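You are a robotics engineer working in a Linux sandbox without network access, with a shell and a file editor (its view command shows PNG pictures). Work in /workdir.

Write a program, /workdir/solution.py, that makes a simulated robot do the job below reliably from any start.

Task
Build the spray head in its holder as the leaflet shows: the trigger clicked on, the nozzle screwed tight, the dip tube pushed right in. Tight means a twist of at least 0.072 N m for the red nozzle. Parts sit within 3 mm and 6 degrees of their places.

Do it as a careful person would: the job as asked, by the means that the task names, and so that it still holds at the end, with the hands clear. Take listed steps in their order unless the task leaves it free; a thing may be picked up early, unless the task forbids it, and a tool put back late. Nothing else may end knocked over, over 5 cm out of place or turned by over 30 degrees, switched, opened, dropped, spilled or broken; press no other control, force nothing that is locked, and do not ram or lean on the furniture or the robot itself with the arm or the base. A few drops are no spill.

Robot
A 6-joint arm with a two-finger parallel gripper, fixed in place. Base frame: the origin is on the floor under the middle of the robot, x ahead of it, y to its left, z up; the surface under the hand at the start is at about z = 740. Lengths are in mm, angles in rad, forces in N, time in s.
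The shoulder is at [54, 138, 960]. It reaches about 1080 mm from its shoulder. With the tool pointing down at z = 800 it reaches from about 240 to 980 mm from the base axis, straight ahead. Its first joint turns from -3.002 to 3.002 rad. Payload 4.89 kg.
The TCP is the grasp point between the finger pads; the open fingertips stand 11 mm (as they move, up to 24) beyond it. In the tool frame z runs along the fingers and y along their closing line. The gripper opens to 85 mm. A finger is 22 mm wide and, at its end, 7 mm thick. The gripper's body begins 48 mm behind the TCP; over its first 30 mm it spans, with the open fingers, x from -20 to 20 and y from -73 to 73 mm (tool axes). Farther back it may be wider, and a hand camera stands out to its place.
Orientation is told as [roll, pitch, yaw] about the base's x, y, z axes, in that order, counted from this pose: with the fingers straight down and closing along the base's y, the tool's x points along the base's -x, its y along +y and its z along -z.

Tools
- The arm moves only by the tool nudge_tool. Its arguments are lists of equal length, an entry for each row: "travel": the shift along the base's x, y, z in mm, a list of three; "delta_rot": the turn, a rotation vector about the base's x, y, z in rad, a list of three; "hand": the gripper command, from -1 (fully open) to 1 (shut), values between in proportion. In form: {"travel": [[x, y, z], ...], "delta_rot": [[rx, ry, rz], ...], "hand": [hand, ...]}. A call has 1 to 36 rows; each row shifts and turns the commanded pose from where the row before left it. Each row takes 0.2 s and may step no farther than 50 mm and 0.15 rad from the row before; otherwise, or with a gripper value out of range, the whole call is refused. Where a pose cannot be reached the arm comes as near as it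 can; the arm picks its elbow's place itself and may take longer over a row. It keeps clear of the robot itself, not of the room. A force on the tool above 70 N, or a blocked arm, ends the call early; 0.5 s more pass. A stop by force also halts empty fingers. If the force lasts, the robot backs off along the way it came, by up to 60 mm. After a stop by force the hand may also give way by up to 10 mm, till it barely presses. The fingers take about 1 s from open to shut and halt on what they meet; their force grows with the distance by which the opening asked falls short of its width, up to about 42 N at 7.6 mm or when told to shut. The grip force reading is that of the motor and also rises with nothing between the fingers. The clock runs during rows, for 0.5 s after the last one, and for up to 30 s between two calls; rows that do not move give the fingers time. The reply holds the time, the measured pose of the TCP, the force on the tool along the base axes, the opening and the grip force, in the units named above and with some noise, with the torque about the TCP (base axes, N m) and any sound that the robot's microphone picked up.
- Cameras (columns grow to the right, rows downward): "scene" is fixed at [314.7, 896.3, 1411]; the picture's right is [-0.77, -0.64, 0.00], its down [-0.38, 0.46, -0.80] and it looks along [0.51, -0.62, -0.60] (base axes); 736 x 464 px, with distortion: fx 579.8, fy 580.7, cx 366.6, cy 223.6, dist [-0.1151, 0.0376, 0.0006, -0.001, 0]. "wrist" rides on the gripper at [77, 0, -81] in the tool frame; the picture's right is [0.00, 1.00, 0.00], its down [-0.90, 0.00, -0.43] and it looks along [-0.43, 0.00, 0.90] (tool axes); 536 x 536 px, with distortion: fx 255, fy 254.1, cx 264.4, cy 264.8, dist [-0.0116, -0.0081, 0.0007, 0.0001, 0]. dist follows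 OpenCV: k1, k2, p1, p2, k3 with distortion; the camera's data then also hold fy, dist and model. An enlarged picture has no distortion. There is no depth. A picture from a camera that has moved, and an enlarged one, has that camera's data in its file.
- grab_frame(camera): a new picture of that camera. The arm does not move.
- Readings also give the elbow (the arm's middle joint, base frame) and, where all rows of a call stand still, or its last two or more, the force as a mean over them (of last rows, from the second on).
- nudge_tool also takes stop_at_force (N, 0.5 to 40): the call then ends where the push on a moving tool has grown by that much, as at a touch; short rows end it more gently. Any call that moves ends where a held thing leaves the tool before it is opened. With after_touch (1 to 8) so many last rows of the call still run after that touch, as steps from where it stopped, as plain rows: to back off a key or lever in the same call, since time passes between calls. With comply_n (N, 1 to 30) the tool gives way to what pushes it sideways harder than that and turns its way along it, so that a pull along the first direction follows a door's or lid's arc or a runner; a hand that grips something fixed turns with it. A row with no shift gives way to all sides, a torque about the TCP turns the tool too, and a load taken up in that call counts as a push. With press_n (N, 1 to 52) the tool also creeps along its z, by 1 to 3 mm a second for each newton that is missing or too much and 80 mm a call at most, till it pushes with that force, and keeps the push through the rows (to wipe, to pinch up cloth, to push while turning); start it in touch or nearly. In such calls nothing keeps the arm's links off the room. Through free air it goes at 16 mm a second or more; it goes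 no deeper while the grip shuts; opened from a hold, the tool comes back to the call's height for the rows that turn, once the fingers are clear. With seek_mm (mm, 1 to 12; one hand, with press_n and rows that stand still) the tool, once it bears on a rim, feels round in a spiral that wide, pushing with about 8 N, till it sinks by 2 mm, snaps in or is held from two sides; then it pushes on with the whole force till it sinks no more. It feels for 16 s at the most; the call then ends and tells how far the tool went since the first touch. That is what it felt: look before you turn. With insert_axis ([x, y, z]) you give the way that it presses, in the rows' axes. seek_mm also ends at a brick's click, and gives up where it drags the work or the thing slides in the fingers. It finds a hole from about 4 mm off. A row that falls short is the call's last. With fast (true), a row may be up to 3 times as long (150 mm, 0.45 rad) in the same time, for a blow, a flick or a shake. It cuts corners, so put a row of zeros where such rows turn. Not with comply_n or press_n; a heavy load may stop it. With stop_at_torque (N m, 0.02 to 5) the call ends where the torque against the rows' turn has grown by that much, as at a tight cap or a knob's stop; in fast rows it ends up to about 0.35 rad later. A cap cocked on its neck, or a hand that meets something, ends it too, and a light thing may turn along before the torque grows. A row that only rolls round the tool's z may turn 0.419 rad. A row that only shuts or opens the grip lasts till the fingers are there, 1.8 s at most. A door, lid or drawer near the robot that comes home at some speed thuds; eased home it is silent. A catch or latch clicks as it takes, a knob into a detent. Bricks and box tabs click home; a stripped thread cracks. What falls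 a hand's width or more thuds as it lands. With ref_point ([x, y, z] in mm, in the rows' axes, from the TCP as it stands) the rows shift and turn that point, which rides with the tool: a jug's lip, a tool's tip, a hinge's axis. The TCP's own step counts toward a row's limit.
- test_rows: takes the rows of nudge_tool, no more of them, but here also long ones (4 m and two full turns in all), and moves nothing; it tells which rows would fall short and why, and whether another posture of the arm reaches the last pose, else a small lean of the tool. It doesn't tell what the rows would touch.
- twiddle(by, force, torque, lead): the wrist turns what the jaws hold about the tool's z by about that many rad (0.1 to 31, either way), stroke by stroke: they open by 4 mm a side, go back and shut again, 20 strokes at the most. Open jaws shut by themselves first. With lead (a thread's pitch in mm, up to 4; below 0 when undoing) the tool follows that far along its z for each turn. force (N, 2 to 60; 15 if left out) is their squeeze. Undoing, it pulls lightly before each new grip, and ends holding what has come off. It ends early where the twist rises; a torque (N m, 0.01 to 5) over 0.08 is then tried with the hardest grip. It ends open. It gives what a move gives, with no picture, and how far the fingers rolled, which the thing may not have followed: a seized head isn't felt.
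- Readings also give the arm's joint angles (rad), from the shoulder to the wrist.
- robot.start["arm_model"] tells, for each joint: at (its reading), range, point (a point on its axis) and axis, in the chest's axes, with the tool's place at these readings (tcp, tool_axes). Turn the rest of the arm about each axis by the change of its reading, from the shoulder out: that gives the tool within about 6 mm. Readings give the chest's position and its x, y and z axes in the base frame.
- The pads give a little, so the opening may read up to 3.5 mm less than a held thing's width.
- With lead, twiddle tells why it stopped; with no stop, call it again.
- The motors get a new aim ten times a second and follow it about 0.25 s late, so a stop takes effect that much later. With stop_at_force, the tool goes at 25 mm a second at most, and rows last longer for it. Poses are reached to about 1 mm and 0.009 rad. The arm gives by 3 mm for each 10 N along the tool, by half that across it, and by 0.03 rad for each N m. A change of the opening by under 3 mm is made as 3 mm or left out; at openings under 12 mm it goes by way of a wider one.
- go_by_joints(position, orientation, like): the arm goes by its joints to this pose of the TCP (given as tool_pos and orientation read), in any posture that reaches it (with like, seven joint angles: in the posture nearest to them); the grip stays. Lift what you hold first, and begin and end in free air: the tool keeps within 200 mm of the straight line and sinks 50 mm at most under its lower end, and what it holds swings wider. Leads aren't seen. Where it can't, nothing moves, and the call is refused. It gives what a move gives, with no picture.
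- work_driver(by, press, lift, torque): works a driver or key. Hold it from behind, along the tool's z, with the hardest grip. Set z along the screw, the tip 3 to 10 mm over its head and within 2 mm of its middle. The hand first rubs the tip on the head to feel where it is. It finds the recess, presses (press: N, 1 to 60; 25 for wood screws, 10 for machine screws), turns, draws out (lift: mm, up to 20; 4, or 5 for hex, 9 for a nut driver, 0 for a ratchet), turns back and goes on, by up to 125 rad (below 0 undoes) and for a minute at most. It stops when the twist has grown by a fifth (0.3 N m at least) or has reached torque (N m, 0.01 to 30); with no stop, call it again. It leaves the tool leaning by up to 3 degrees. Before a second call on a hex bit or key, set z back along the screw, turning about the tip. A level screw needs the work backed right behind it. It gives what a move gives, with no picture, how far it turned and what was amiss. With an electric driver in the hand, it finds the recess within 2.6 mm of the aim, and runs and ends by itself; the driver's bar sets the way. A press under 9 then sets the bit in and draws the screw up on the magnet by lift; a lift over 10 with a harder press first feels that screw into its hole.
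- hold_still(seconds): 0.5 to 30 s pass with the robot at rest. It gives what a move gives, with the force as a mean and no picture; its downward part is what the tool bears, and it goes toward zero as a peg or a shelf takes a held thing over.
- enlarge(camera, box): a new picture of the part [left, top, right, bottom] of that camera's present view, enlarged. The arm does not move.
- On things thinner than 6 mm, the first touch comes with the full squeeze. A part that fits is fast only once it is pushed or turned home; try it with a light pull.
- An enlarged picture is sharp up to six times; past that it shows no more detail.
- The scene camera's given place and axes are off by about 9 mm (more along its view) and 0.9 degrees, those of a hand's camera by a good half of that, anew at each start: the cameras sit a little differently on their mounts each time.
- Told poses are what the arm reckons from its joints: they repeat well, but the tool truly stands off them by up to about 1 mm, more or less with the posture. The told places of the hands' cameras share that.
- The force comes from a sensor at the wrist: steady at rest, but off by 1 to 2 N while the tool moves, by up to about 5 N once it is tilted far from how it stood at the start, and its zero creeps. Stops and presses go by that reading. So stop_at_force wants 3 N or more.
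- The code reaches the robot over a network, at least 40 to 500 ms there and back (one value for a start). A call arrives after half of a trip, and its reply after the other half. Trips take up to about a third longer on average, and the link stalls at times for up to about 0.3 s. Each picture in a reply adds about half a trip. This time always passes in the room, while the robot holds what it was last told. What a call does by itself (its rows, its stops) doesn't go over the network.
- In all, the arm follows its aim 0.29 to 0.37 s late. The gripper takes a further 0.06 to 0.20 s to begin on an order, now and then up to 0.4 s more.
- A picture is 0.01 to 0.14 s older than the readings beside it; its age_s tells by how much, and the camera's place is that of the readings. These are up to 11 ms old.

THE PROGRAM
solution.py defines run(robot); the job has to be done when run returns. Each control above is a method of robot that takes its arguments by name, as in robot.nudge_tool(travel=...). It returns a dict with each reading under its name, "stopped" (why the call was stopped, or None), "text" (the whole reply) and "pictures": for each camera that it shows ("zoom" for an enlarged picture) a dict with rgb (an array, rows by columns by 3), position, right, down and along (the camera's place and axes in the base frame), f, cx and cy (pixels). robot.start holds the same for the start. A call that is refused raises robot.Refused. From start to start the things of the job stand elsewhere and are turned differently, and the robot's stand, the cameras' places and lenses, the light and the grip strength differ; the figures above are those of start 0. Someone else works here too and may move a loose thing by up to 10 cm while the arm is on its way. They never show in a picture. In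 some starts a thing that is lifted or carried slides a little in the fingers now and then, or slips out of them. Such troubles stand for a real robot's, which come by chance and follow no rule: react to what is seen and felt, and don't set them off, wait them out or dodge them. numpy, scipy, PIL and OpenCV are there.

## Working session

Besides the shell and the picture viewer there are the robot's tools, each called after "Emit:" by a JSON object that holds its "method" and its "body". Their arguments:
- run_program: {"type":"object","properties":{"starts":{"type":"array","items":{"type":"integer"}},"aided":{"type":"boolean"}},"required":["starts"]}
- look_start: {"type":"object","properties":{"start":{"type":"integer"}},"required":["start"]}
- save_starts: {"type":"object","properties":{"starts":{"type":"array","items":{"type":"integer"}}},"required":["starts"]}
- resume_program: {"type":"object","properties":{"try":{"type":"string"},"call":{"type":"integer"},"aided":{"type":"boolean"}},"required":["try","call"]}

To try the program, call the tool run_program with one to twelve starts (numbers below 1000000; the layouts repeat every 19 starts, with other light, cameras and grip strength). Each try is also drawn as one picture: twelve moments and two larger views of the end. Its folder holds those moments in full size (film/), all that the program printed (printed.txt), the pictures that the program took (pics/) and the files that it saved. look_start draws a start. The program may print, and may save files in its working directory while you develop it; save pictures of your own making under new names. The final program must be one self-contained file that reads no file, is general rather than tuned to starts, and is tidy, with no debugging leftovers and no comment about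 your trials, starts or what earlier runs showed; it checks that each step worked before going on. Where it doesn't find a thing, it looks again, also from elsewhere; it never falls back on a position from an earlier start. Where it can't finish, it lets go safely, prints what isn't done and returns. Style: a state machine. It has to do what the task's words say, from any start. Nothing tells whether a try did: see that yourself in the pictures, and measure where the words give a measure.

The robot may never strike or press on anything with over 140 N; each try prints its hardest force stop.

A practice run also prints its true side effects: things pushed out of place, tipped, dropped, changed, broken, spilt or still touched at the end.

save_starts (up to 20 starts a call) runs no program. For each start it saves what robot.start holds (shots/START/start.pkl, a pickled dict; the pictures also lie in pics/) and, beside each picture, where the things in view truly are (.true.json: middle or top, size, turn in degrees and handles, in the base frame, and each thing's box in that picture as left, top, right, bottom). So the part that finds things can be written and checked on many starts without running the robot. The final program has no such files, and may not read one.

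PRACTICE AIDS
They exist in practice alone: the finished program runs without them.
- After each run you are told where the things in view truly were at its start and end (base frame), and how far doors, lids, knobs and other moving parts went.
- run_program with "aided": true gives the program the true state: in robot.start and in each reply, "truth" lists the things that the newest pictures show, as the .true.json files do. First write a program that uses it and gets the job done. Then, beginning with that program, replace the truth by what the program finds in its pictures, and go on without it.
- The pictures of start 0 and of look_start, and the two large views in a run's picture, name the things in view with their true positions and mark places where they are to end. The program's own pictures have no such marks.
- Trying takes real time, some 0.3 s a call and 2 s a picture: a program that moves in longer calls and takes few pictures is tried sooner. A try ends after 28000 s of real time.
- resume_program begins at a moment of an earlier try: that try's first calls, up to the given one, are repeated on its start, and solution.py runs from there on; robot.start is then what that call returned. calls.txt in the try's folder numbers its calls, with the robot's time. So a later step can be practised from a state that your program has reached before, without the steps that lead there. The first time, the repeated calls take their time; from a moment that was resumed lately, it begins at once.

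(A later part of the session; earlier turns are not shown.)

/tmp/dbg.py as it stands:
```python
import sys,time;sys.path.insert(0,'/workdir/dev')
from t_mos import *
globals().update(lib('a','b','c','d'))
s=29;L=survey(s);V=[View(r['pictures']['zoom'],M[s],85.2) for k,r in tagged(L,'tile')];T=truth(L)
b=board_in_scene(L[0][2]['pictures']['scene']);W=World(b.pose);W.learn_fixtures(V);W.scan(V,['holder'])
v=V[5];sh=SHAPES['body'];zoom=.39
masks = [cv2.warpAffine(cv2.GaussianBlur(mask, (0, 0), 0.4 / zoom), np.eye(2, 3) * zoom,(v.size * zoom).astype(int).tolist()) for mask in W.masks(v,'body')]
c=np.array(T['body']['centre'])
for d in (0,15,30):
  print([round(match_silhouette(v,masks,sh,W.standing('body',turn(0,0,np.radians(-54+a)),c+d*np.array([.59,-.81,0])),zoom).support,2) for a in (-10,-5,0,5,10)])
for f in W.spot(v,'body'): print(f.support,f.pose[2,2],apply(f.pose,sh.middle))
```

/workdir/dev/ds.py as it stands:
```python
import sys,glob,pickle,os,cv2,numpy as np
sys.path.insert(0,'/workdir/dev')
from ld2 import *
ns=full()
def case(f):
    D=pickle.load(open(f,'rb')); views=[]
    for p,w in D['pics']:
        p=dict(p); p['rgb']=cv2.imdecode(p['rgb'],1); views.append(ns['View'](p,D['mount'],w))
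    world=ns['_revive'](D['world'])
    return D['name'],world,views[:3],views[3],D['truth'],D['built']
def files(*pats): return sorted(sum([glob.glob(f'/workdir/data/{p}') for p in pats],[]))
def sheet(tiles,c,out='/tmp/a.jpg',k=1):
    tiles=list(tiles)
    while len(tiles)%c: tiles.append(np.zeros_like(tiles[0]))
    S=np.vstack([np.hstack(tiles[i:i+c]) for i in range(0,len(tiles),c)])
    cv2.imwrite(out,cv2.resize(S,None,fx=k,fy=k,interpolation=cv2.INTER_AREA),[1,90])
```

```bash
cd /workdir && cat src/b_fit.py; cat dev/mk.py dev/dbg.py dev/hook_drop.py
```

```text
# ---------------------------------------------------------------- pictures and outline fitting

CAMERA_ON_HAND = shift(77, 0, -80.6) @ turn(0, -np.arcsin(0.4302), 0) @ turn(0, 0, np.pi / 2)
Fit = namedtuple("Fit", "pose support")


def camera_pose(picture):
    u, _, vt = np.linalg.svd(np.array([picture["right"], picture["down"], picture["along"]]).T)
    T = shift(*picture["position"])
    T[:3, :3] = u @ vt
    return T


def paint(canvas, polygons):
    for polygon in polygons:
        cv2.fillConvexPoly(canvas, np.round(polygon * 16).astype(np.int32), 1, shift=4)
    return canvas


def grown(mask, pixels):
    size = 2 * round(pixels) + 1
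    return cv2.dilate(mask, cv2.getStructuringElement(cv2.MORPH_ELLIPSE, (size, size)))


class View:
    """An enlarged picture of the wrist camera, which sits at mount in the hand's frame."""

    def __init__(self, picture, mount, width):
        self.hand = camera_pose(picture) @ inv(CAMERA_ON_HAND)
        self.camera = self.hand @ mount
        self.eye = self.camera[:3, 3]
        self.rgb = np.asarray(picture["rgb"])
        self.f, self.centre = picture["f"], np.array([picture["cx"], picture["cy"]])
        self.size = np.array(self.rgb.shape[1::-1])
        self.tones = cv2.GaussianBlur(np.sqrt(self.rgb.astype(np.float32) + 4), (0, 0), 0.9)
        self.fingers = fingers(width)
        self.blockers = [(self.fingers, self.hand)]
        self.focus = None
        self.strengths = {}

    def in_frame(self, frame):
        """The same picture, with this frame in place of the base frame."""
        view, back = copy(self), inv(frame)
        view.hand, view.camera, view.eye = back @ self.hand, back @ self.camera, apply(back, self.eye)
        view.blockers = [(shape, back @ pose) for shape, pose in self.blockers]
        return view

    def project(self, points):
        q = (np.asarray(points) - self.eye) @ self.camera[:3, :3]
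        return self.centre + self.f * q[..., :2] / np.maximum(q[..., 2:], 1)

    def shows(self, pixels, border=3):
        return ((pixels > border) & (pixels < self.size - 1 - border)).all(-1)

    def sees(self, points):
        """Which points are in the picture with none of the blockers in front of them."""
        seen = self.shows(self.project(points))
        for other, where in self.blockers:
            seen[seen] = ~other.hides(apply(inv(where), points[seen]), apply(inv(where), self.eye), 0.15)
        return seen

    def on_level(self, pixels, z):
        """The points at height z that these pixels show."""
        flat = (np.asarray(pixels, float) - self.centre) / self.f
        rays = flat @ self.camera[:3, :2].T + self.camera[:3, 2]
        return self.eye + rays * (z - self.eye[2]) / rays[..., 2:]

    def scale(self, point):
        """Pixels per mm at a point."""
        return self.f / ((point - self.eye) @ self.camera[:3, 2])

    def outlines(self, shape, pose):
        """The solids of a shape as polygons in the picture."""
        return [cv2.convexHull(self.project(apply(pose, solid)).clip(-2e4, 2e4).astype(np.float32))[:, 0]
                for solid in shape.solids]

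    def edges(self, shape, pose, count):
        """About count visible edge points of a shape (within the focus): places, pixels and normals in the picture."""
        samples = []
        for middle, radius in [self.focus] if self.focus else [(shape.middle, shape.radius)] + shape.ends:
            step = max(14 * radius / count, 3 / self.scale(apply(pose, middle)))
            points, along = shape.edges(apply(inv(pose), self.eye), step)
            samples.append(np.c_[points, along][norm(points - middle, axis=1) <= radius])
        samples = np.concatenate(samples)
        points, along = apply(pose, samples[:, :3]), samples[:, 3:] @ pose[:3, :3].T
        pixels, keep = self.project(points), self.sees(points)
        normals = unit(self.project(points + 0.01 * along) - pixels + 1e-9)[:, ::-1] * (1, -1)
        return points[keep], pixels[keep], normals[keep]

    def edge_strength(self, blur):
        """Edge strength (0 to 255) for each of eight directions, spread over blur pixels."""
        if blur in self.strengths:
            return self.strengths[blur]
        smooth = cv2.GaussianBlur(self.tones, (0, 0), max(0.5, blur / 2))
        gx, gy = (cv2.Sobel(smooth, -1, *order, scale=max(1, blur / 2) / 4) for order in ((1, 0), (0, 1)))
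        xx, xy, yy = (gx * gx).sum(2), (gx * gy).sum(2), (gy * gy).sum(2)
        maps = []
        for a in np.arange(8) * np.pi / 8:
            c, s = np.float32([np.cos(a), np.sin(a)])
            across, lengthwise = c * c * xx + 2 * c * s * xy + s * s * yy, s * s * xx - 2 * c * s * xy + c * c * yy
            g = np.sqrt(np.maximum(across - 2 * lengthwise, 0))
            maps.append(np.uint8(cv2.GaussianBlur(255 * g / (g + 0.35), (0, 0), max(0.5, blur / 3))))
        self.strengths[blur] = np.array(maps)
        return self.strengths[blur]

    def nearest_edges(self, pixels, normals, reach):
        """For each pixel: the offset along its normal to the likeliest edge, and that edge's weight."""
        steps = np.arange(-reach - 1.5, reach + 1.6, 0.5)
        profile = 0
        for side in (-1.5, 0, 1.5):
            line = (pixels + side * normals[:, ::-1] * (1, -1))[:, None] + steps[:, None] * normals[:, None]
            profile = profile + cv2.remap(self.tones, line.astype(np.float32), None, cv2.INTER_CUBIC,
                                          borderMode=cv2.BORDER_REPLICATE) / 3
        slope = norm(profile[:, 2:] - profile[:, :-2], axis=2)
        before, here, after, steps = slope[:, :-2], slope[:, 1:-1], slope[:, 2:], steps[2:-2]
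        peak = (here >= before) & (here > after)
        best = np.where(peak, np.minimum(here, 0.8) * np.exp(-0.5 * (steps / (0.6 * reach)) ** 2), 0).argmax(1)
        before, here, after, peak = (m[np.arange(len(best)), best] for m in (before, here, after, peak))
        offset = steps[best] + peak * 0.25 * (before - after) / np.minimum(before - 2 * here + after, -1e-6)
        return offset, peak * np.clip((here - 0.07) / 0.25, 0, 1)


def direction_bins(normals):
    return np.round(np.arctan2(normals[:, 1], normals[:, 0]) * 8 / np.pi).astype(int) % 8


def nudged(pose, pivot, change):
    return shift(*(pivot + change[:3])) @ turn(*change[3:]) @ shift(*-pivot) @ pose


def pixel_motion(view, points, pivot):
    """How the pixels of points move with each of the six pose changes: (n, 2, 6)."""
    moves = [np.broadcast_to(axis, points.shape) for axis in np.eye(3)]
    moves += [np.cross(axis, points - pivot) for axis in np.eye(3)]
    return np.stack([view.project(points + 1e-3 * m) - view.project(points) for m in moves], -1) * 1e3


def search(shots, pose, spread, rounds=3):
    """The pose, within about spread (three shifts, three turns), whose edges match the pictures best."""
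    spread, random = np.array(spread, float), np.random.default_rng(0)
    for _ in range(rounds):
        pivot = apply(pose, shots[0][1].middle)
        changes = np.r_[np.zeros((1, 6)), random.uniform(-1, 1, (3000, 6)) * spread]
        scores = np.zeros(len(changes))
        for view, shape in shots:
            points, pixels, normals = view.edges(shape, pose, 160)
            if len(points) == 0:
                continue
            maps = view.edge_strength(int(np.clip(spread[:3].max() * view.scale(pivot) / 6 + 0.5, 1, 10)))
            moved = np.round(pixels[..., None] + pixel_motion(view, points, pivot) @ changes.T).astype(int)
            u, v = moved[:, 0].clip(0, view.size[0] - 1), moved[:, 1].clip(0, view.size[1] - 1)
            scores += maps[direction_bins(normals)[:, None], v, u].sum(0)
        pose = nudged(pose, pivot, changes[scores.argmax()])
        spread = spread * 0.4
    return pose


def refine(shots, pose, spread, reaches=(7, 5, 3, 2.5), count=450):
    """Least-squares fit of the edges, held to the first pose by spread; support is the share that match."""
    stiffness = np.diag(1 / np.maximum(spread, 1e-5) ** 2) * 30
    total, support = np.zeros(6), 0.0
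    for reach in reaches:
        pivot, rows = apply(pose, shots[0][1].middle), []
        for view, shape in shots:
            points, pixels, normals = view.edges(shape, pose, count)
            if len(points):
                slopes = (pixel_motion(view, points, pivot) * normals[..., None]).sum(1)
                rows.append(np.c_[(slopes, *view.nearest_edges(pixels, normals, reach))])
        if not rows:
            return Fit(pose, 0.0)
        rows = np.concatenate(rows)
        slopes, offsets, weights, change = rows[:, :6], rows[:, 6], rows[:, 7], np.zeros(6)
        for width in np.array([0.8, 0.5, 0.4, 0.3, 0.3, 0.3]) * reach:
            robust = weights / (1 + ((offsets - slopes @ change) / width) ** 2)
            change = np.linalg.solve(slopes.T * robust @ slopes + stiffness,
                                     slopes.T * robust @ offsets - stiffness @ total)
        pose, total = nudged(pose, pivot, change), total + change
        support = np.mean(np.minimum(2 * weights, 1) * (abs(offsets - slopes @ change) < 1.5))
    return Fit(pose, support)


def locate(shots, pose, spread, lengthwise=0):
    """Search, then refine. shots are (view, shape) pairs that share the pose.

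    A long thing is also tried farther along itself, by up to lengthwise.
    """
    fit = refine(shots, search(shots, pose, spread), np.array(spread, float))
    if not (lengthwise and shots[0][1].ends):
        return fit
    slid = best_fit(refine(shots, fit.pose @ shift(0, 0, along), np.zeros(6), (3,), 150)
                    for along in range(-lengthwise, lengthwise + 1, 2))
    return best_fit([fit, locate(shots, slid.pose, np.minimum(spread, (2, 2, 2, 0.03, 0.03, 0.02)))])


def best_fit(fits):
    return max(fits, key=lambda fit: fit.support)


class Blob:
    """The patch of a mask that lies nearest to a point's place in a picture."""

    COMPASS = np.array([np.cos(np.arange(8) * np.pi / 4), np.sin(np.arange(8) * np.pi / 4)])

    def __init__(self, view, mask, point):
        self.view, self.scale = view, view.scale(point)
        solid = 1 - grown(np.uint8(mask < 0.6), 0.25 * self.scale)
        solid = 1 - grown(1 - grown(solid, 2 * self.scale), 1.6 * self.scale)
        self.outside = np.sqrt(cv2.distanceTransform(1 - solid, cv2.DIST_L2, 3) / self.scale + 1) - 1
        self.outside[[0, -1]] = self.outside[:, [0, -1]] = 1
        count, labels, stats, middles = cv2.connectedComponentsWithStats(solid)
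        weights = stats[:, 4] / (norm(middles - view.project(point), axis=1) + 10 * self.scale) ** 2
        pixels = np.argwhere(labels == 1 + weights[1:].argmax())[:, ::-1] if count > 1 else view.size[None] / 2
        self.extents = (pixels @ self.COMPASS).max(0)

    def misfit(self, points):
        """How far sets of points stick out of the mask, and how much of the patch they leave unfilled."""
        pixels = self.view.project(points)
        u, v = np.moveaxis(pixels.clip(0, self.view.size - 1).astype(int), -1, 0)
        unfilled = (self.extents - (pixels @ self.COMPASS).max(-2)).clip(0) / self.scale
        return self.outside[v, u].mean(-1) + 0.25 * (np.sqrt(unfilled + 1) - 1).mean(-1)


def carve(blobs, shape, point, is_round):
    """Poses near a point, in any attitude, at which a shape matches the blobs; the best first, and no two alike."""
    random, skin = np.random.default_rng(0), shape.landmarks - shape.middle

    def misfit(middles, turns):
        points = middles[:, None] + skin @ turns.transpose(0, 2, 1)
        return sum(blob.misfit(points) for blob in blobs) + 0.05 * (TABLE_Z - points[..., 2].min(1)).clip(0)

    middles = point + random.uniform(-1, 1, (4000, 3)) * (8 + shape.radius / 4)
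    turns = Rotation.from_quat(random.normal(size=(4000, 4))).as_matrix()
    best = np.argsort(misfit(middles, turns))[:40]
    for spread in 0.4 * 0.84 ** np.arange(20):
        changes = random.normal(0, spread, (1200, 6)) * random.random((1200, 1)) * (np.arange(1200) % 30 > 0)[:, None]
        middles = middles[best].repeat(30, 0) + changes[:, :3] * (10 + shape.radius / 2)
        turns = Rotation.from_rotvec(changes[:, 3:]).as_matrix() @ turns[best].repeat(30, 0)
        misfits = misfit(middles, turns)
        best = misfits.reshape(40, 30).argmin(1) + 30 * np.arange(40)
    poses, axes = [], slice(2 * is_round, 3)
    for k in best[np.argsort(misfits[best])]:
        pose = np.r_[np.c_[turns[k], middles[k] - turns[k] @ shape.middle], [(0, 0, 0, 1)]]
        if all(norm((pose - other)[:3, axes]) > 0.4 or norm(apply(pose - other, shape.middle)) > 5 for other in poses):
            poses.append(pose)
    return poses
#!/usr/bin/env python3
"""mk.py [-x extra.py] [RUN CALL [state]]: builds solution.py"""
import sys,glob,pickle,base64
a=sys.argv[1:]; extra=[]
while a and a[0]=='-x': extra.append(a[1]); a=a[2:]
src=''.join(open(f).read() for f in sorted(glob.glob('/workdir/src/*.py'))+['/workdir/dev/dbg.py']+extra)
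if a:
    S=pickle.load(open(glob.glob(f'/workdir/runs/{a[0]}*/states.pkl')[0],'rb'))
    src+=f"\nRESUME = ({int(a[1])}, {base64.b64encode(S[int(a[1])])!r}, {a[2] if len(a)>2 else None!r})\n"
open('/workdir/solution.py','w').write(src); compile(src,'s','exec')


# ---- development helpers
import pickle as _pickle, time as _time, os as _os
np.set_printoptions(precision=2, suppress=True, linewidth=170)
_G = dict(n=0, truth={}, robot=None, k=0)
def dbg(*a):
    if _G['robot'] and not _G.get('file'): _G['file'] = open('debug.txt', 'w', buffering=1)
    print(f"[{_G['n']}]", *[round(float(x), 3) if isinstance(x, (float, np.floating)) else x for x in a], file=_G.get('file'))
def dtrace(e):
    if not isinstance(e, Setback):
        import traceback
        dbg('EXCEPTION', traceback.format_exc()); print('EXCEPTION', repr(e))
def pp(T):
    return f"{T[:3,3]} x->{np.degrees(heading(T[:3,0])):.1f} z{np.array2string(T[:3,2],precision=3)}"
def tr(name):
    t = _G['truth'].get(name)
    return '' if t is None else f"TRUE {t['centre']} yaw {t['yaw']} tilt {t['tilt']}"
def dov(tag, views, items):
    ims = []
    for v in views:
        im = np.ascontiguousarray(v.rgb).copy()
        for shape, pose in items:
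            for u, w in v.edges(shape, pose, 300)[1]:
                im[int(round(w)), int(round(u))] = (255, 255, 0)
        ims.append(im)
    _G['k'] += 1
    cv2.imwrite(f"ov{_G['k']:03d}_{_G['n']}_{tag}.jpg", np.hstack(ims)[..., ::-1], [1, 92])
class _Rec:
    def __init__(s, robot):
        s._r = robot; s.start = robot.start; s.Refused = robot.Refused; s.log = [('start', {}, s._plain(robot.start))]
    def _plain(s, r):
        d = {k: v for k, v in r.items() if k != 'pictures'}
        d['pictures'] = {c: {k: v for k, v in p.items() if k != 'rgb'} for c, p in r.get('pictures', {}).items()}
        for t in r.get('truth') or []: _G['truth'][t['name'].split()[-1]] = t
        return d
    def __getattr__(s, name):
        def call(**k):
            r = getattr(s._r, name)(**k); _G['n'] += 1
            s.log.append((name, k, s._plain(r)))
            if r.get('stopped'): dbg('  stopped:', r['stopped'])
            for line in r['text'].splitlines():
                if 'sound' in line or 'hear' in line: dbg('  TEXT', line)
            return r
        return call
    def save(s):
        _pickle.dump(s.log, open('log.pkl', 'wb'))

_KLASSES = {}
def _plainify(x):
    if isinstance(x, tuple) and hasattr(x, '_fields'): return ('__nt__', type(x).__name__, [_plainify(v) for v in x])
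    if type(x).__name__ in ('Arm', 'World'): return ('__ob__', type(x).__name__, {k: _plainify(v) for k, v in x.__dict__.items() if k not in ('robot', 'reading')})
    if isinstance(x, list): return [_plainify(v) for v in x]
    if isinstance(x, dict): return {k: _plainify(v) for k, v in x.items()}
    return x
def _revive(x):
    if isinstance(x, tuple) and len(x) == 3 and isinstance(x[0], str) and x[0] == '__nt__': return globals()[x[1]](*[_revive(v) for v in x[2]])
    if isinstance(x, tuple) and len(x) == 3 and isinstance(x[0], str) and x[0] == '__ob__':
        o = object.__new__(globals()[x[1]]); o.__dict__.update({k: _revive(v) for k, v in x[2].items()}); return o
    if isinstance(x, list): return [_revive(v) for v in x]
    if isinstance(x, dict): return {k: _revive(v) for k, v in x.items()}
    return x
_STATES = {}
def dstate(job, state):
    dbg('STATE', state.__name__, job.step.part if job.step else '', f"t={job.arm.reading['time']:.0f}", f"cpu={_time.process_time():.0f}")
    reading = {k: v for k, v in job.arm.reading.items() if k not in ('pictures', 'truth')}
    _STATES[_G['n']] = _STATES.get(_G['n']) or _pickle.dumps((state.__name__, _plainify({k: v for k, v in job.__dict__.items() if k != 'resumed'}), reading))
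RESUME = None
def run(robot):
    robot = _G['robot'] = _Rec(robot)
    try:
        if RESUME:
            import base64
            _G['n'] = RESUME[0]
            name, data, reading = _pickle.loads(base64.b64decode(RESUME[1]))
            job = object.__new__(Job); job.__dict__.update(_revive(data))
            job.arm.robot = robot; job.arm.reading = reading; job.arm.__dict__.setdefault("clicks", 0)
            job.resumed = getattr(job, RESUME[2] or name)
        else:
            job = Job(robot)
        job.run()
    finally:
        robot.save(); _pickle.dump(_STATES, open('states.pkl', 'wb'))


# ---- development only: lets parts go on the way, to practise the recovery
_travel, _drops = Job.travel, {}
DROP_CHANCE = dict(body=0.45, spring=0.5, piston=0.4, trigger=0.7, pin=0.4, nozzle=0.4, tube=0.5)
def _dropping_travel(self, goal):
    name = self.step.part if self.step else None
    if self.held is not None and self.gripping and self.slack == 0 and name not in _drops and self.for_seat:
        rng = np.random.default_rng(int(abs(self.arm.mount[:3, 3].sum()) * 1e6) + len(self.built) * 7919)
        _drops[name] = 1
        if rng.random() < DROP_CHANCE[name]:
            way = [self.arm.aim] + (Space(self.world).route(self.arm.aim, goal, self.boxes(0)) or [goal])
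            poses = [p for a, b in zip(way, way[1:]) for p in between(a, b, 15)]
            share = rng.uniform(0.15, 1.0)
            self.arm.follow(poses[:max(1, round(share * len(poses)))])
            self.arm.set_grip(self.arm.width + 14)
            self.arm.move(raised(self.arm.aim, 40))
            self.arm.set_grip(0)
            dbg('HOOK dropped', name, round(share, 2), self.arm.pose[:3, 3], self.arm.width, tr(name))
            raise Setback("the part has left the fingers")
    return _travel(self, goal)
Job.travel = _dropping_travel
```

```bash
cd /workdir && cat src/c_world.py
```

```text
# ---------------------------------------------------------------- finding things by colour

# Redness and greenness (logarithmic), counted from the board's blue.
HUES = [("blue", -0.7, 0), ("board", 0, 0), ("grey", 0.29, 0), ("table", 0.58, 0.04), ("wood", 0.95, 0.08),
        ("orange", 1.5, 0.18), ("red", 1.45, -0.48), ("green", -0.5, 0.55), ("green", 0.05, 0.24)]

UPRIGHT, LYING, UPSIDE_DOWN = (turn(0, pitch, 0) for pitch in (0, np.pi / 2, np.pi))
ON_SIDE = [turn(np.pi / 2, 0, 0), turn(-np.pi / 2, 0, 0)]
ON_BELLY = turn(0, 0.367, 0)

# hues: a thing's colour, and that of its last solid if it differs; stances: how it can be put down;
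# postures: how else it may be found; turns: how many headings are tried; score: the least match of its colour.
Kind = namedtuple("Kind", "hues stances postures turns is_round score")
KINDS = {
    "holder": Kind(["grey"], [UPRIGHT], [], 48, False, 0.4),
    "body": Kind(["grey", "green"], [UPRIGHT, turn(0, -np.pi / 2, 0)] + ON_SIDE, [], 36, False, 0.3),
    "trigger": Kind(["green"], [ON_BELLY, turn(0, np.pi + 0.2, 0)] + ON_SIDE, [UPRIGHT], 36, False, 0.3),
    "tube": Kind(["grey"], [turn(0, np.pi / 2 - 0.026, 0)], [], 120, True, 0.3),
    "nozzle": Kind(["red"], [UPRIGHT, LYING], [UPSIDE_DOWN], 16, True, 0.4),
    "piston": Kind(["blue"], [UPRIGHT, LYING], [UPSIDE_DOWN], 16, True, 0.4),
    "pin": Kind(["orange"], [UPRIGHT, LYING], [], 16, True, 0.35),
    "spring": Kind(["grey"], [UPRIGHT, LYING], [], 16, True, 0.25),
}
PLAN = np.stack(np.mgrid[150:1300:4, -500:1100:4], -1).astype(float)


def log_colours(rgb):
    return np.log(cv2.GaussianBlur(rgb.astype(np.float32), (0, 0), 0.8) + 4)


def hue_masks(rgb, balance, hues):
    r, g, b = (log_colours(rgb) - balance).transpose(2, 0, 1)
    nearest = np.argmin([(r - b - red) ** 2 + (g - (r + b) / 2 - green) ** 2 for _, red, green in HUES], 0)
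    return [np.float32([name == hue for name, _, _ in HUES])[nearest] for hue in hues]


def plan_points(z):
    return np.dstack([PLAN, np.full(PLAN.shape[:2], z)])


def match_plan(plan, patches, z):
    """Where on the plan a pattern of weighted rectangles fits best: pose and score."""
    best = Fit(None, -np.inf)
    for yaw in np.radians(np.arange(-30, 31, 2)):
        local = apply(turn(0, 0, -yaw), np.dstack([*np.mgrid[-360:361:4, -360:361:4], np.zeros((181, 181))]))
        kernel = sum(weight * (abs(local[..., 0] - np.mean(x)) < np.ptp(x) / 2) * (abs(local[..., 1]) < half)
                     for x, half, weight in patches)
        scores = cv2.filter2D(plan, -1, kernel / kernel.clip(0).sum(), borderType=cv2.BORDER_CONSTANT)
        if scores.max() > best.support:
            best = Fit(placed((*PLAN.reshape(-1, 2)[scores.argmax()], z), yaw), scores.max())
    return best


def board_in_scene(picture):
    """The board's rough pose: the bluest rectangle of its size in the scene camera's picture."""
    points = apply(inv(camera_pose(picture)), plan_points(BOARD_Z).reshape(-1, 3))
    lens = np.array([[picture["f"], 0, picture["cx"]], [0, picture["fy"], picture["cy"]], [0, 0, 1]])
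    pixels = cv2.projectPoints(points, np.zeros(3), np.zeros(3), lens, np.array(picture["dist"]))[0]
    logs = cv2.remap(log_colours(picture["rgb"]), pixels.reshape(PLAN.shape).astype(np.float32), None, cv2.INTER_LINEAR)
    seen, blueness = logs.all(2), logs[..., 2] - logs[..., 0]
    plan = seen * np.clip((blueness - np.median(blueness[seen]) - 0.25) * 10, -1, 1)
    return match_plan(plan, [((-134, 134), 309, 1)], BOARD_Z)


def match_silhouette(view, masks, shape, pose, zoom):
    """Slides a silhouette over the masks (given at this zoom) to where it fits best nearby."""
    middle = apply(pose, shape.middle)
    scale = view.scale(middle) * zoom
    polygons, play = [p * zoom for p in view.outlines(shape, pose)], round(shape.radius * scale)
    gap, rim = play / 20, play / 20 + 3 * scale
    corner = np.floor(np.concatenate(polygons).min(0) - rim - 2)
    size = (np.concatenate(polygons).max(0) + rim + 3 - corner).astype(int)
    inside = paint(np.zeros(size[::-1], np.float32), [p - corner for p in polygons])
    depths = [norm(apply(pose, solid.mean(0)) - view.eye) for solid in shape.solids]
    before = paint(np.zeros_like(inside), [p - corner for p, depth in zip(polygons, depths) if depth < depths[-1]])
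    last = paint(np.zeros_like(inside), [polygons[-1] - corner]) * (1 - before)
    ring, scores = grown(inside, rim) - grown(inside, gap), 0
    for mask, area in zip(masks, [inside - last, last] if len(masks) > 1 else [inside]):
        window = cv2.warpAffine(mask, np.c_[np.eye(2), play - corner], (size + 2 * play).tolist())
        scores += cv2.matchTemplate(window, area / inside.sum() - 1.5 * ring / ring.sum(), cv2.TM_CCORR)
    _, score, _, at = cv2.minMaxLoc(scores)
    found = view.on_level(view.project(middle) + (np.array(at) - play) / zoom, middle[2])
    return Fit(shift(*(found - middle)) @ pose, score)


# ---------------------------------------------------------------- what stands where

class World:
    """The poses of the things, as last seen."""

    def __init__(self, board):
        self.poses = {"board": board}
        self.balance = np.zeros(3)
        self.mirages = []   # places where a closer look did not find a thing
        self.snags = []     # hand poses at which a grip failed
        self.riders = {}

    def put(self, name, pose):
        """Sets a thing's pose, and with it the poses of the parts built on it."""
        self.poses[name] = pose
        for rider, (base, relative) in self.riders.items():
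            if base == name:
                self.put(rider, pose @ relative)

    def mount(self, name, base, pose):
        self.riders[name] = base, inv(self.poses[base]) @ pose
        self.put(name, pose)

    def forget(self, name):
        for lost in [name] + (list(self.riders) if name == "holder" else []):
            self.poses.pop(lost, None)

    def middle(self, name):
        return apply(self.poses[name], SHAPES[name].middle)

    def distance(self, a, b):
        """The gap between two things, seen from above."""
        first, second = (apply(self.poses[name], SHAPES[name].skin[::3])[:, :2] for name in (a, b))
        return cKDTree(first).query(second)[0].min()

    def beyond_board(self, points):
        return (abs(apply(inv(self.poses["board"]), points)[..., :2]) - (135, 310)).max(-1)

    def ground(self, points, overhang=0.0):
        return np.where(self.beyond_board(points) < overhang, BOARD_Z, TABLE_Z)

    def standing(self, name, stance, point):
        """The pose of a thing that rests in this stance with its middle over a point."""
        shape = SHAPES[name]
        pose = shift(point[0], point[1], 0) @ stance @ shift(*-shape.middle)
        return shift(0, 0, self.ground(point, shape.radius / 4) - apply(pose, shape.corners)[:, 2].min()) @ pose

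    def grounded(self, view, name, pose):
        """A pose, slid along the line of sight until the thing rests on the board or the table."""
        shape = SHAPES[name]
        middle = apply(pose, shape.middle)
        drop = apply(pose, shape.corners)[:, 2].min() - self.ground(middle, shape.radius / 4)
        return shift(*(view.on_level(view.project(middle), middle[2] - drop) - middle)) @ pose

    def height(self, name, pose):
        """How far a thing at this pose floats above the board or the table."""
        corners = apply(pose, SHAPES[name].corners)
        return (corners[:, 2] - self.ground(corners)).min()

    def unlikeliness(self, name, pose):
        height = self.height(name, pose)
        return 0.1 * max(0, -height - 1.5) + 0.01 * np.clip(height - 2.5, 0, 5)

    def learn_fixtures(self, views):
        """Takes the colour balance, the board's pose and the leaflet's from pictures of the whole workplace."""
        points = plan_points(BOARD_Z - 4)
        pixels = [view.project(points).astype(np.float32) for view in views]
        nearest = np.argmin([abs(p - view.size / 2).max(-1) for p, view in zip(pixels, views)], 0)
        mosaic = np.choose(nearest[..., None], [cv2.remap(v.rgb, p, None, cv2.INTER_LINEAR) for p, v in zip(pixels, views)])
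        seen = mosaic.any(2)
        self.balance = np.median(log_colours(mosaic)[seen & (self.beyond_board(points) < -20)], 0)
        blue, grey = hue_masks(mosaic, self.balance, ["board", "grey"])
        board = match_plan(seen * blue, [((-134, 134), 309, 1)], BOARD_Z)
        if board.support < 0.5:
            raise Setback("the board is not in view")
        leaflet = match_plan(seen * grey, [((0, 24), 210, 1), ((-24, 0), 210, -1)], TABLE_Z)
        for name, rough in (("board", board), ("leaflet", leaflet)):
            if rough.support > 0.4:
                shots = [(view, SHAPES[name]) for view in views]
                self.poses[name] = locate(shots, rough.pose, (12, 30, 0, 0, 0, 0.06)).pose

    def masks(self, view, name):
        """The pixels of a thing's colours that no other known thing accounts for."""
        hues, scale = KINDS[name].hues, view.scale(view.on_level(view.size / 2, BOARD_Z))
        masks = hue_masks(view.rgb, self.balance, hues)
        grey = cv2.cvtColor(view.rgb, cv2.COLOR_RGB2GRAY)
        around = cv2.medianBlur(grey, 2 * round(min(16 * scale, 100)) + 1)
        if name == "spring":  # it mirrors its surroundings, but is dark between its coils
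            masks = [np.maximum(masks[0], np.float32(0.5) * (grey < 0.7 * around))]
        polygons = view.outlines(view.fingers, view.hand)
        for other, pose in self.poses.items():
            alike = "grey" in hues or other in KINDS and set(hues) & set(KINDS[other].hues)
            if other == "leaflet" or alike and other not in (name, "holder"):
                polygons += view.outlines(SHAPES[other], pose)[other == "board":]
        free = 1 - grown(paint(np.zeros_like(masks[0]), polygons), 2 * scale)
        masks = [mask * free for mask in masks]
        if hues[0] == "grey" and name != "holder" and "holder" in self.poses:  # what lies on it is brighter
            holder = grown(paint(np.zeros_like(grey), view.outlines(SHAPES["holder"], self.poses["holder"])), 2 * scale) > 0
            if holder.any():
                masks[0][holder & (grey < 1.5 * np.minimum(around, 1.3 * np.median(grey[holder])))] = 0
        return masks

    def spot(self, view, name):
        """Rough poses at which the picture's colours look like this thing, the best first."""
        kind, shape = KINDS[name], SHAPES[name]
        scale = view.scale(view.on_level(view.size / 2, BOARD_Z))
        zoom = min(1, max(0.7, 25 / shape.radius) / scale)
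        masks = [cv2.warpAffine(cv2.GaussianBlur(mask, (0, 0), 0.4 / zoom), np.eye(2, 3) * zoom,
                                (view.size * zoom).astype(int).tolist()) for mask in self.masks(view, name)]
        thickness = np.ptp(shape.corners, axis=0).min() * scale * zoom
        density = cv2.GaussianBlur(masks[-1], (0, 0), 0.3 * thickness)
        peaks = (density >= grown(density, thickness)) & (density > kind.score)
        found, tried = [], []
        for peak in cv2.connectedComponentsWithStats(peaks.astype(np.uint8))[3][1:] / zoom:
            point = view.on_level(peak, BOARD_Z + 8)
            if (self.beyond_board(point) > 160 or not view.shows(peak, 5 * scale)
                    or any(norm(point - other) < shape.radius / 2 for other in tried)):
                continue
            tried.append(point)
            for stance in kind.stances + kind.postures:
                turns = 1 if kind.is_round and abs(stance[2, 2]) > 0.9 else kind.turns
                fits = [match_silhouette(view, masks, shape, self.standing(name, turn(0, 0, yaw) @ stance, point), zoom)
                        for yaw in np.arange(turns) * 2 * np.pi / turns]
                found += [Fit(self.grounded(view, name, fit.pose), fit.support) for k, fit in enumerate(fits)
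                          if fit.support >= max(fits[k - 1].support, fits[(k + 1) % turns].support, kind.score)]
        return found

    @staticmethod
    def settle(name, views, rough):
        """Fits a thing's edges, from a rough pose, in those pictures that show it."""
        shape = SHAPES[name]
        shots = [(view, shape) for view in views if view.shows(view.project(apply(rough, shape.corners))).mean() > 0.2]
        if not shots:
            return Fit(rough, 0.0)
        stereo = max(norm(view.eye - shots[0][0].eye) for view, _ in shots) > 50
        depth, tilt = (12, 0.17) if stereo and name in ("trigger", "tube") else (0, 0)
        reach = 3 + shape.radius / 15
        return locate(shots, rough, (reach, reach, depth, tilt, tilt, 2 * np.pi / KINDS[name].turns), 24)

    def examine(self, name, views, point):
        """The fit of a thing near a point in close pictures from several sides, however it may lie."""
        shape, shots = SHAPES[name], [(view, SHAPES[name]) for view in views]
        rough = sorted(self.spot(views[0], name), key=lambda fit: -fit.support)
        rough = [fit.pose for fit in rough if norm(apply(fit.pose, shape.middle) - point) < 20][:3]
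        fits = [self.settle(name, views, pose) for pose in rough + [self.poses[name]]]
        if name == "holder":
            return best_fit(fits)
        blobs = [Blob(view, sum(self.masks(view, name)), point) for view in views]
        poses = carve(blobs, shape, point, KINDS[name].is_round)[:5]
        poses += [fit.pose for fit in sorted(fits, key=lambda fit: -fit.support)[:2]]
        fits = [locate(shots, pose, (2, 2, 3, 0.1, 0.1, 0.1), 8) for pose in poses]
        lengths = np.array([sum(len(view.edges(shape, fit.pose, 450)[0]) for view in views) for fit in fits]) + 1
        rated = [(fit.support - 0.35) * length / lengths.mean() - self.unlikeliness(name, fit.pose)
                 - 0.7 * np.mean([blob.misfit(apply(fit.pose, shape.landmarks)) for blob in blobs])
                 for fit, length in zip(fits, lengths)]
        dbg('  examine', [f"{r:.2f}({f.support:.2f}/{f.pose[2, 2]:.1f}/{self.height(name, f.pose):.0f})" for r, f in zip(rated, fits)])  #DBG
        best = fits[np.argmax(rated)]
        return Fit(self.levelled(name, shots, best.pose), best.support)

    def scan(self, views, names):
        """Looks for these things, and forgets those that have gone from where the pictures show."""
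        for name in names:
            rough = sorted((fit for view in views for fit in self.spot(view, name)),
                           key=lambda fit: self.doubt(name, fit.pose) - fit.support)[:5]
            fits = [self.settle(name, views, fit.pose) for fit in rough]
            least = 0.35 if "grey" in KINDS[name].hues else 0.15
            rated = [(fit.support + first.support - self.doubt(name, fit.pose), k)
                     for k, (fit, first) in enumerate(zip(fits, rough)) if fit.support > least]
            dbg('  scan', name, [f"{a.support:.2f}+{b.support:.2f}@{apply(b.pose, SHAPES[name].middle)[:2].round()}" for a, b in zip(rough, fits)], tr(name))  #DBG
            if rated:
                self.put(name, fits[max(rated)[1]].pose)
            elif name in self.poses:
                corners = apply(self.poses[name], SHAPES[name].corners)
                if any(view.shows(view.project(corners)).all() for view in views):
                    self.forget(name)

    def doubt(self, name, pose):
        """Grows with the distance from the board, and each time that a closer look found no such thing there."""
        middle = apply(pose, SHAPES[name].middle)
        misses = sum(other == name and norm((middle - point)[:2]) < 20 for other, point in self.mirages)
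        return 0.3 * misses + 0.005 * np.clip(self.beyond_board(middle) - 25, 0, 80)

    def recheck(self, view, name):
        """Makes sure that a thing is still in its place, or looks for it in the same picture."""
        pose, shape = self.poses[name], SHAPES[name]
        inside = paint(np.zeros(view.size[::-1], np.float32), view.outlines(shape, pose))
        if (sum(self.masks(view, name)) * inside).sum() < 0.9 * KINDS[name].score * inside.sum() \
                or self.settle(name, [view], pose).support < 0.55:
            self.scan([view], [name])

    def presence(self, shots, name, pose):
        """How surely these shots show a thing at this pose, by its colour and by its edges: from 0 to 1."""
        colours, edges = [], []
        for view, shape in shots:
            skin = apply(pose, shape.skin)
            u, v = view.project(skin[view.sees(skin)]).round().astype(int).T
            colours += list(sum(hue_masks(view.rgb, self.balance, KINDS[name].hues))[v, u])
            _, pixels, normals = view.edges(shape, pose, 300)
            u, v = pixels.round().astype(int).T
            edges += list(view.edge_strength(2)[direction_bins(normals), v, u] / 255)
        return min(sum(values) / max(len(values), 20) for values in (colours, edges))

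    def levelled(self, name, shots, pose):
        """A pose, put exactly into the stance that it is close to, and onto the ground if it is close to that."""
        kind = KINDS[name]
        for stance in kind.stances + kind.postures if name not in ("trigger", "tube") else []:
            if kind.is_round:
                target = unit(pose[:3, 2] * (1, 1, 0) + 1e-9) if stance is LYING else stance[:3, 2]
                now = pose[:3, 2]
            else:
                target, now = UP, pose[:3, :3] @ stance[2, :3]
            if angle_between(now, target) < (0.17 if name == "spring" else 0.06):
                pose = nudged(pose, apply(pose, SHAPES[name].middle), np.r_[0, 0, 0, np.cross(now, target)])
                height = self.height(name, pose)
                floats = abs(height) > 3.5
                return refine(shots, raised(pose, 0 if floats else -height), np.array((2, 2, 2 * floats, 0, 0, 0.05))).pose
        return pose
```

```bash
cd /workdir && cat dev/ed.py dev/ins.py dev/slips.py dev/rep.py && python3 dev/ins.py 024 025 027 2>&1 | tail -40
```

```text
def sub(f,a,b,n=1):
    f={'a':'src/a_geom.py','b':'src/b_fit.py','c':'src/c_world.py','d':'src/d_arm.py','e':'src/e_plan.py','f':'src/f_job.py'}.get(f,f)
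    s=open(f).read(); assert s.count(a)>=1,(f,a)
    assert n!=1 or s.count(a)==1,('ambiguous',f,a)
    open(f,'w').write(s.replace(a,b))
import sys,glob,re,collections
R=collections.defaultdict(list)
for d in sorted(sum([glob.glob(f'/workdir/runs/{a}*') for a in sys.argv[1:]],[])):
    part=None
    for l in open(d+'/debug.txt'):
        m=re.match(r'\[\d+\] STATE (\w+) (\w*)',l)
        if m:
            part=m[2]
            if m[1] in('insert','lay_tube'): R[part+(' lay' if m[1]=='lay_tube' else '')].append([d[-2:]])
        m=re.match(r'\[\d+\] insert (\S+) (\S+) (\S+) out (\S+)',l)
        if m: R[part][-1].append((float(m[1]),float(m[2]),round(float(m[4]),1)))
        m=re.match(r'\[\d+\] lay (\S+) (\S+)',l)
        if m: R[part+' lay'][-1].append((float(m[1]),0,round(float(m[2]),1)))
for p,v in R.items():
    print(p,'n',len(v),'first try',sum(len(x)==2 for x in v))
    for x in v:
        if len(x)>2: print('    ',x[0],len(x)-1,'outs',[y[2] for y in x[1:]],'last',x[-1][:2])
import pickle,glob,re,os,sys,numpy as np
np.set_printoptions(precision=0,suppress=True,linewidth=200)
for d in sorted(sum([glob.glob(f'/workdir/runs/{a}*') for a in sys.argv[1:]],[])):
    try: L=pickle.load(open(d+'/log.pkl','rb'))
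    except Exception: continue
    for n,(name,k,r) in enumerate(L):
        if 'left the tool' in str(r.get('stopped')):
            prev={}
            for x in L[:n]:
                for t in x[2].get('truth') or []: prev[t['name'].split()[-1]]=t
            tp=np.array([x[2]['tool_pos'] for x in L[:n] if 'tool_pos' in x[2]][-1])
            if not prev: continue
            part=min((p for p in prev if p not in('board','holder','leaflet')),key=lambda p:np.linalg.norm(np.array(prev[p]['centre'])-tp)-25*(p=='tube'))
            seq=[t for x in L[n:n+8] for t in x[2].get('truth') or [] if t['name'].split()[-1]==part]
            row=int(re.search(r'row (\d+)',r['stopped'])[1]) if 'row' in r['stopped'] else 0
            tr=np.array(k['travel']); v=tr[min(max(row-2,0),len(tr)-1)]*5
            p=np.array(r['tool_pos'])
            print(os.path.basename(d),n,part,'row',row,'/',len(tr),'tcp',p,'v',v,'end',seq[-1]['centre'] if seq else None,'tilt',seq[-1]['tilt'] if seq else None,'dist %.0f'%np.linalg.norm((np.array(seq[-1]['centre'])-p)[:2]) if seq else '')
#!/usr/bin/env python3
import sys,glob,re,pickle,os,numpy as np
for d in sorted(sum([glob.glob(f'/workdir/runs/{a}*') for a in sys.argv[1:]],[]),key=lambda d:(d.split('/')[-1][:3],int(d.split('start')[-1]))):
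    txt=open(d+('/debug.txt' if os.path.exists(d+'/debug.txt') else '/printed.txt')).read(); pr=open(d+'/printed.txt').read().strip().splitlines() or ['']; s=int(d.split('start')[-1])
    lines=txt.strip().splitlines()
    st=re.findall(r'\[(\d+)\] STATE (\w+) (\w*) t=(\d+)',txt)
    print('==',os.path.basename(d),'layout',s%19,'calls',st[-1][0] if st else '','t',st[-1][3] if st else '','| put_downs',[x[2] for x in st if x[1]=='put_down'],'|',[l for l in pr if l.startswith(('done','not done','EXC'))] or pr[-1][:100])
    last=''
    for l in lines:
        m=re.match(r'\[(\d+)\]',l)
        if m: last=m[1]
        if re.match(r'(\[\d+\] )?(setback|HOOK)',l): print('    ',l[:150])
        if re.search('thud|crack',l) : print('    ',l[:150])
    try:
        L=pickle.load(open(d+'/log.pkl','rb')); T={}
        for x in L:
            for t in x[2].get('truth') or []: T[t['name'].split()[-1]]=t
        h=T['holder']; a=np.radians(h['yaw']); R=np.array([[np.cos(a),np.sin(a),0],[-np.sin(a),np.cos(a),0],[0,0,1]])
        want=dict(body=(-52.2,0,37),spring=(-53.2,0,28),piston=(-53.2,0,47),trigger=(-44.5,0,62),pin=(-77.2,0,69),nozzle=(-77.2,0,72),tube=(48.3,0,17))
        print('     off:',' '.join(f"{k}{(R@(np.array(T[k]['centre'])-h['centre'])-v).round().astype(int)}".replace('  ',' ') for k,v in want.items() if k in T))
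    except Exception as e: pass
body n 23 first try 12
     52 3 outs [10.1, 10.9, 2.0] last (0.1, 0.0)
     55 6 outs [10.2, 10.1, 10.1, 10.3, 10.3, 0.5] last (0.9, 0.0)
     60 3 outs [10.1, 11.3, 1.2] last (0.1, 0.0)
     62 3 outs [10.5, 10.8, 0.9] last (0.1, 0.0)
     70 3 outs [9.0, 10.1, 0.1] last (0.1, 0.0)
     71 3 outs [8.9, 9.9, 0.2] last (0.1, 0.0)
     72 6 outs [10.7, 11.3, 10.1, 11.4, 11.1, 1.1] last (0.9, 0.0)
     74 7 outs [9.9, 10.4, 10.8, 10.3, 10.3, 10.3, 10.1] last (-2.3, 0.0)
     74 3 outs [10.4, 10.2, 0.3] last (0.1, 0.0)
     75 3 outs [10.0, 10.1, 0.6] last (0.1, 0.0)
     77 3 outs [8.8, 9.6, 0.2] last (0.1, 0.0)
spring n 21 first try 21
piston n 23 first try 20
     60 9 outs [3.8, 4.0, 3.5, 2.8, 10.6, 4.4, 3.5, 3.3, 10.8] last (-1.8, -0.4)
     60 9 outs [3.6, 3.9, 3.2, 2.7, 10.2, 4.2, 3.6, 3.4, 10.8] last (-1.8, -0.4)
     73 4 outs [8.1, 7.8, 8.5, -1.7] last (1.0, 0.0)
trigger n 21 first try 14
     52 3 outs [12.2, 26.3, 1.8] last (0.0, -0.7)
     59 3 outs [12.2, 25.9, 1.3] last (0.0, -0.7)
     60 3 outs [12.0, 26.3, 2.5] last (0.0, -0.7)
     62 8 outs [4.5, 4.4, 26.1, 4.0, 4.8, 25.8, 24.9, 3.4] last (1.8, 0.4)
     74 3 outs [10.3, 10.1, 0.4] last (0.0, -0.7)
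     76 2 outs [11.0, 0.3] last (0.0, 0.7)
     84 2 outs [11.8, 1.2] last (0.0, 0.7)
pin n 20 first try 20
nozzle n 20 first try 17
     60 7 outs [14.7, 14.7, 14.8, 14.5, 14.6, 14.5, 6.9] last (0.0, -1.4)
     76 2 outs [11.9, 4.3] last (0.0, 0.7)
     84 2 outs [12.1, 4.5] last (0.0, 0.7)
tube lay n 19 first try 18
     68 4 outs [1.5, 1.5, 1.4, 1.0] last (1.6, 0)
tube n 19 first try 19
```

```bash
cd /workdir && cat dev/t_plan.py dev/ld2.py; ls data | head; python3 dev/slips.py 2>&1 | tail -30
```

```text
import sys,time; sys.path.insert(0,'/workdir/dev')
from ds import *
globals().update(ns)
for k,v in GRASPS.items(): print(k,len(v),sum(g.fits for g in v))
def mkjob(world,built):
    job=object.__new__(Job); job.world=world; world.__dict__.setdefault('snags',[]); job.built=list(built); job.held=None; job.slack=0; job.detours=0
    return job
def chain(job,name):
    out=[]
    for _ in range(4):
        t0=time.time()
        try: nxt=job.plan()
        except Setback as e: out.append(f'FAIL {e} {time.time()-t0:.1f}s'); break
        if nxt==job.shove:
            a,b=Space(job.world,name).shove(name); out.append(f"shove {(b-a)[:2,3].round()} z{a[2,3]-tip_reach(0):.1f} {time.time()-t0:.1f}s")
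            job.world.put(name,shift(*0.8*(b-a)[:3,3])@job.world.poses[name]); continue
        k=[g is job.hold.grasp for g in GRASPS[name]].index(True)
        h=job.hold.pose@job.hold.grasp.hand
        out.append(f"{'SEAT' if job.for_seat else 'down'} g{k} m{job.hold.merit:.1f}/{job.place.merit:.1f} lean{np.arccos(min(1,-h[2,2])):.2f} {time.time()-t0:.1f}s")
        if job.for_seat: break
        p=job.place.pose
        if name=='trigger': p=job.world.standing(name,turn(0,0,heading(p[:3,0]))@ON_BELLY,apply(p,SHAPES[name].middle))
        job.world.put(name,p)
    return ' > '.join(out)
if __name__=='__main__':
  ns['dbg']=lambda *a:None
  for f in files(*sys.argv[1:]):
    name,w,views,wide,t,b=case(f)
    if name=='holder' or name not in w.poses: continue
    job=mkjob(w,b)
    t0=time.time(); point=views[0].on_level(views[0].size/2,apply(w.poses[name],SHAPES[name].middle)[2])
    fit=w.examine(name,[job.shot(v,name)[0] for v in views],point); t1=time.time()
    w.put(name,fit.pose)
    print(os.path.basename(f)[:-4],'%.2f'%fit.support,'err',(w.middle(name)-t['centre']).round(1),'tilt %.0f/%d'%(np.degrees(np.arccos(fit.pose[2,2].clip(-1,1))),t['tilt']),'%.1fs'%(t1-t0),'|',chain(job,name),flush=True)
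import pickle,glob,sys,os,numpy as np,cv2
def full():
    ns={}
    src=''.join(open(f).read() for f in sorted(glob.glob('/workdir/src/*.py'))+['/workdir/dev/dbg.py'])
    open('/tmp/lib_all.py','w').write(src)
    exec(compile(src,'/tmp/lib_all.py','exec'),ns); return ns
class Try:
    def __init__(s,ns,run):
        s.ns=ns; s.dir=glob.glob(f'/workdir/runs/{run}')[0]
        s.L=pickle.load(open(s.dir+'/log.pkl','rb')); s.S=pickle.load(open(s.dir+'/states.pkl','rb'))
        s.off=min(s.S)
        pics=sorted(glob.glob(s.dir+'/pics/*_zoom.png'),key=lambda f:int(os.path.basename(f).split('_')[0]))
        en=[k for k,x in enumerate(s.L) if 'zoom' in x[2]['pictures'] and k>0]
        s.files=dict(zip(en[::-1],pics[::-1]))
    def job(s,n):
        name,data,reading=pickle.loads(s.S[n]); job=object.__new__(s.ns['Job']); job.__dict__.update(s.ns['_revive'](data)); job.arm.reading=reading
        s.mount=job.arm.mount
        return job
    def rec(s,n):
        r=s.L[n-s.off][2]
        if 'zoom' in r['pictures'] and 'rgb' not in r['pictures']['zoom']:
            r=dict(r,pictures=dict(zoom=dict(r['pictures']['zoom'],rgb=cv2.imread(s.files[n-s.off])[...,::-1].copy())))
        return r
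    def view(s,n):
        w=[x[2]['width'] for x in s.L[:n-s.off+1] if 'width' in x[2]][-1]
        return s.ns['View'](s.rec(n)['pictures']['zoom'],s.mount,w)
    def truth(s,n,name):
        for x in s.L[:n-s.off+1][::-1]:
            for t in x[2].get('truth') or []:
                if t['name'].split()[-1]==name: return t
def draw(v,items,box=None,k=1,count=600):
    im=np.ascontiguousarray(v.rgb)
    x0,y0,x1,y1=box or (0,0,*v.size)
    im=cv2.resize(im[y0:y1,x0:x1],None,fx=k,fy=k,interpolation=cv2.INTER_CUBIC)
    for it in items:
        px=v.edges(it[0],it[1],count)[1] if not isinstance(it,np.ndarray) else v.project(it)
        for u,w in px: cv2.circle(im,(int(round((u-x0+.5)*k-.5)),int(round((w-y0+.5)*k-.5))),1 if k>1 else 0,(255,255,0),-1)
    return im[...,::-1]
body_016s21_31.pkl
body_016s23_31.pkl
body_016s6_31.pkl
body_022s39_31.pkl
body_022s41_31.pkl
body_022s41_57.pkl
body_022s42_31.pkl
body_022s43_31.pkl
body_022s44_31.pkl
body_022s45_31.pkl
```

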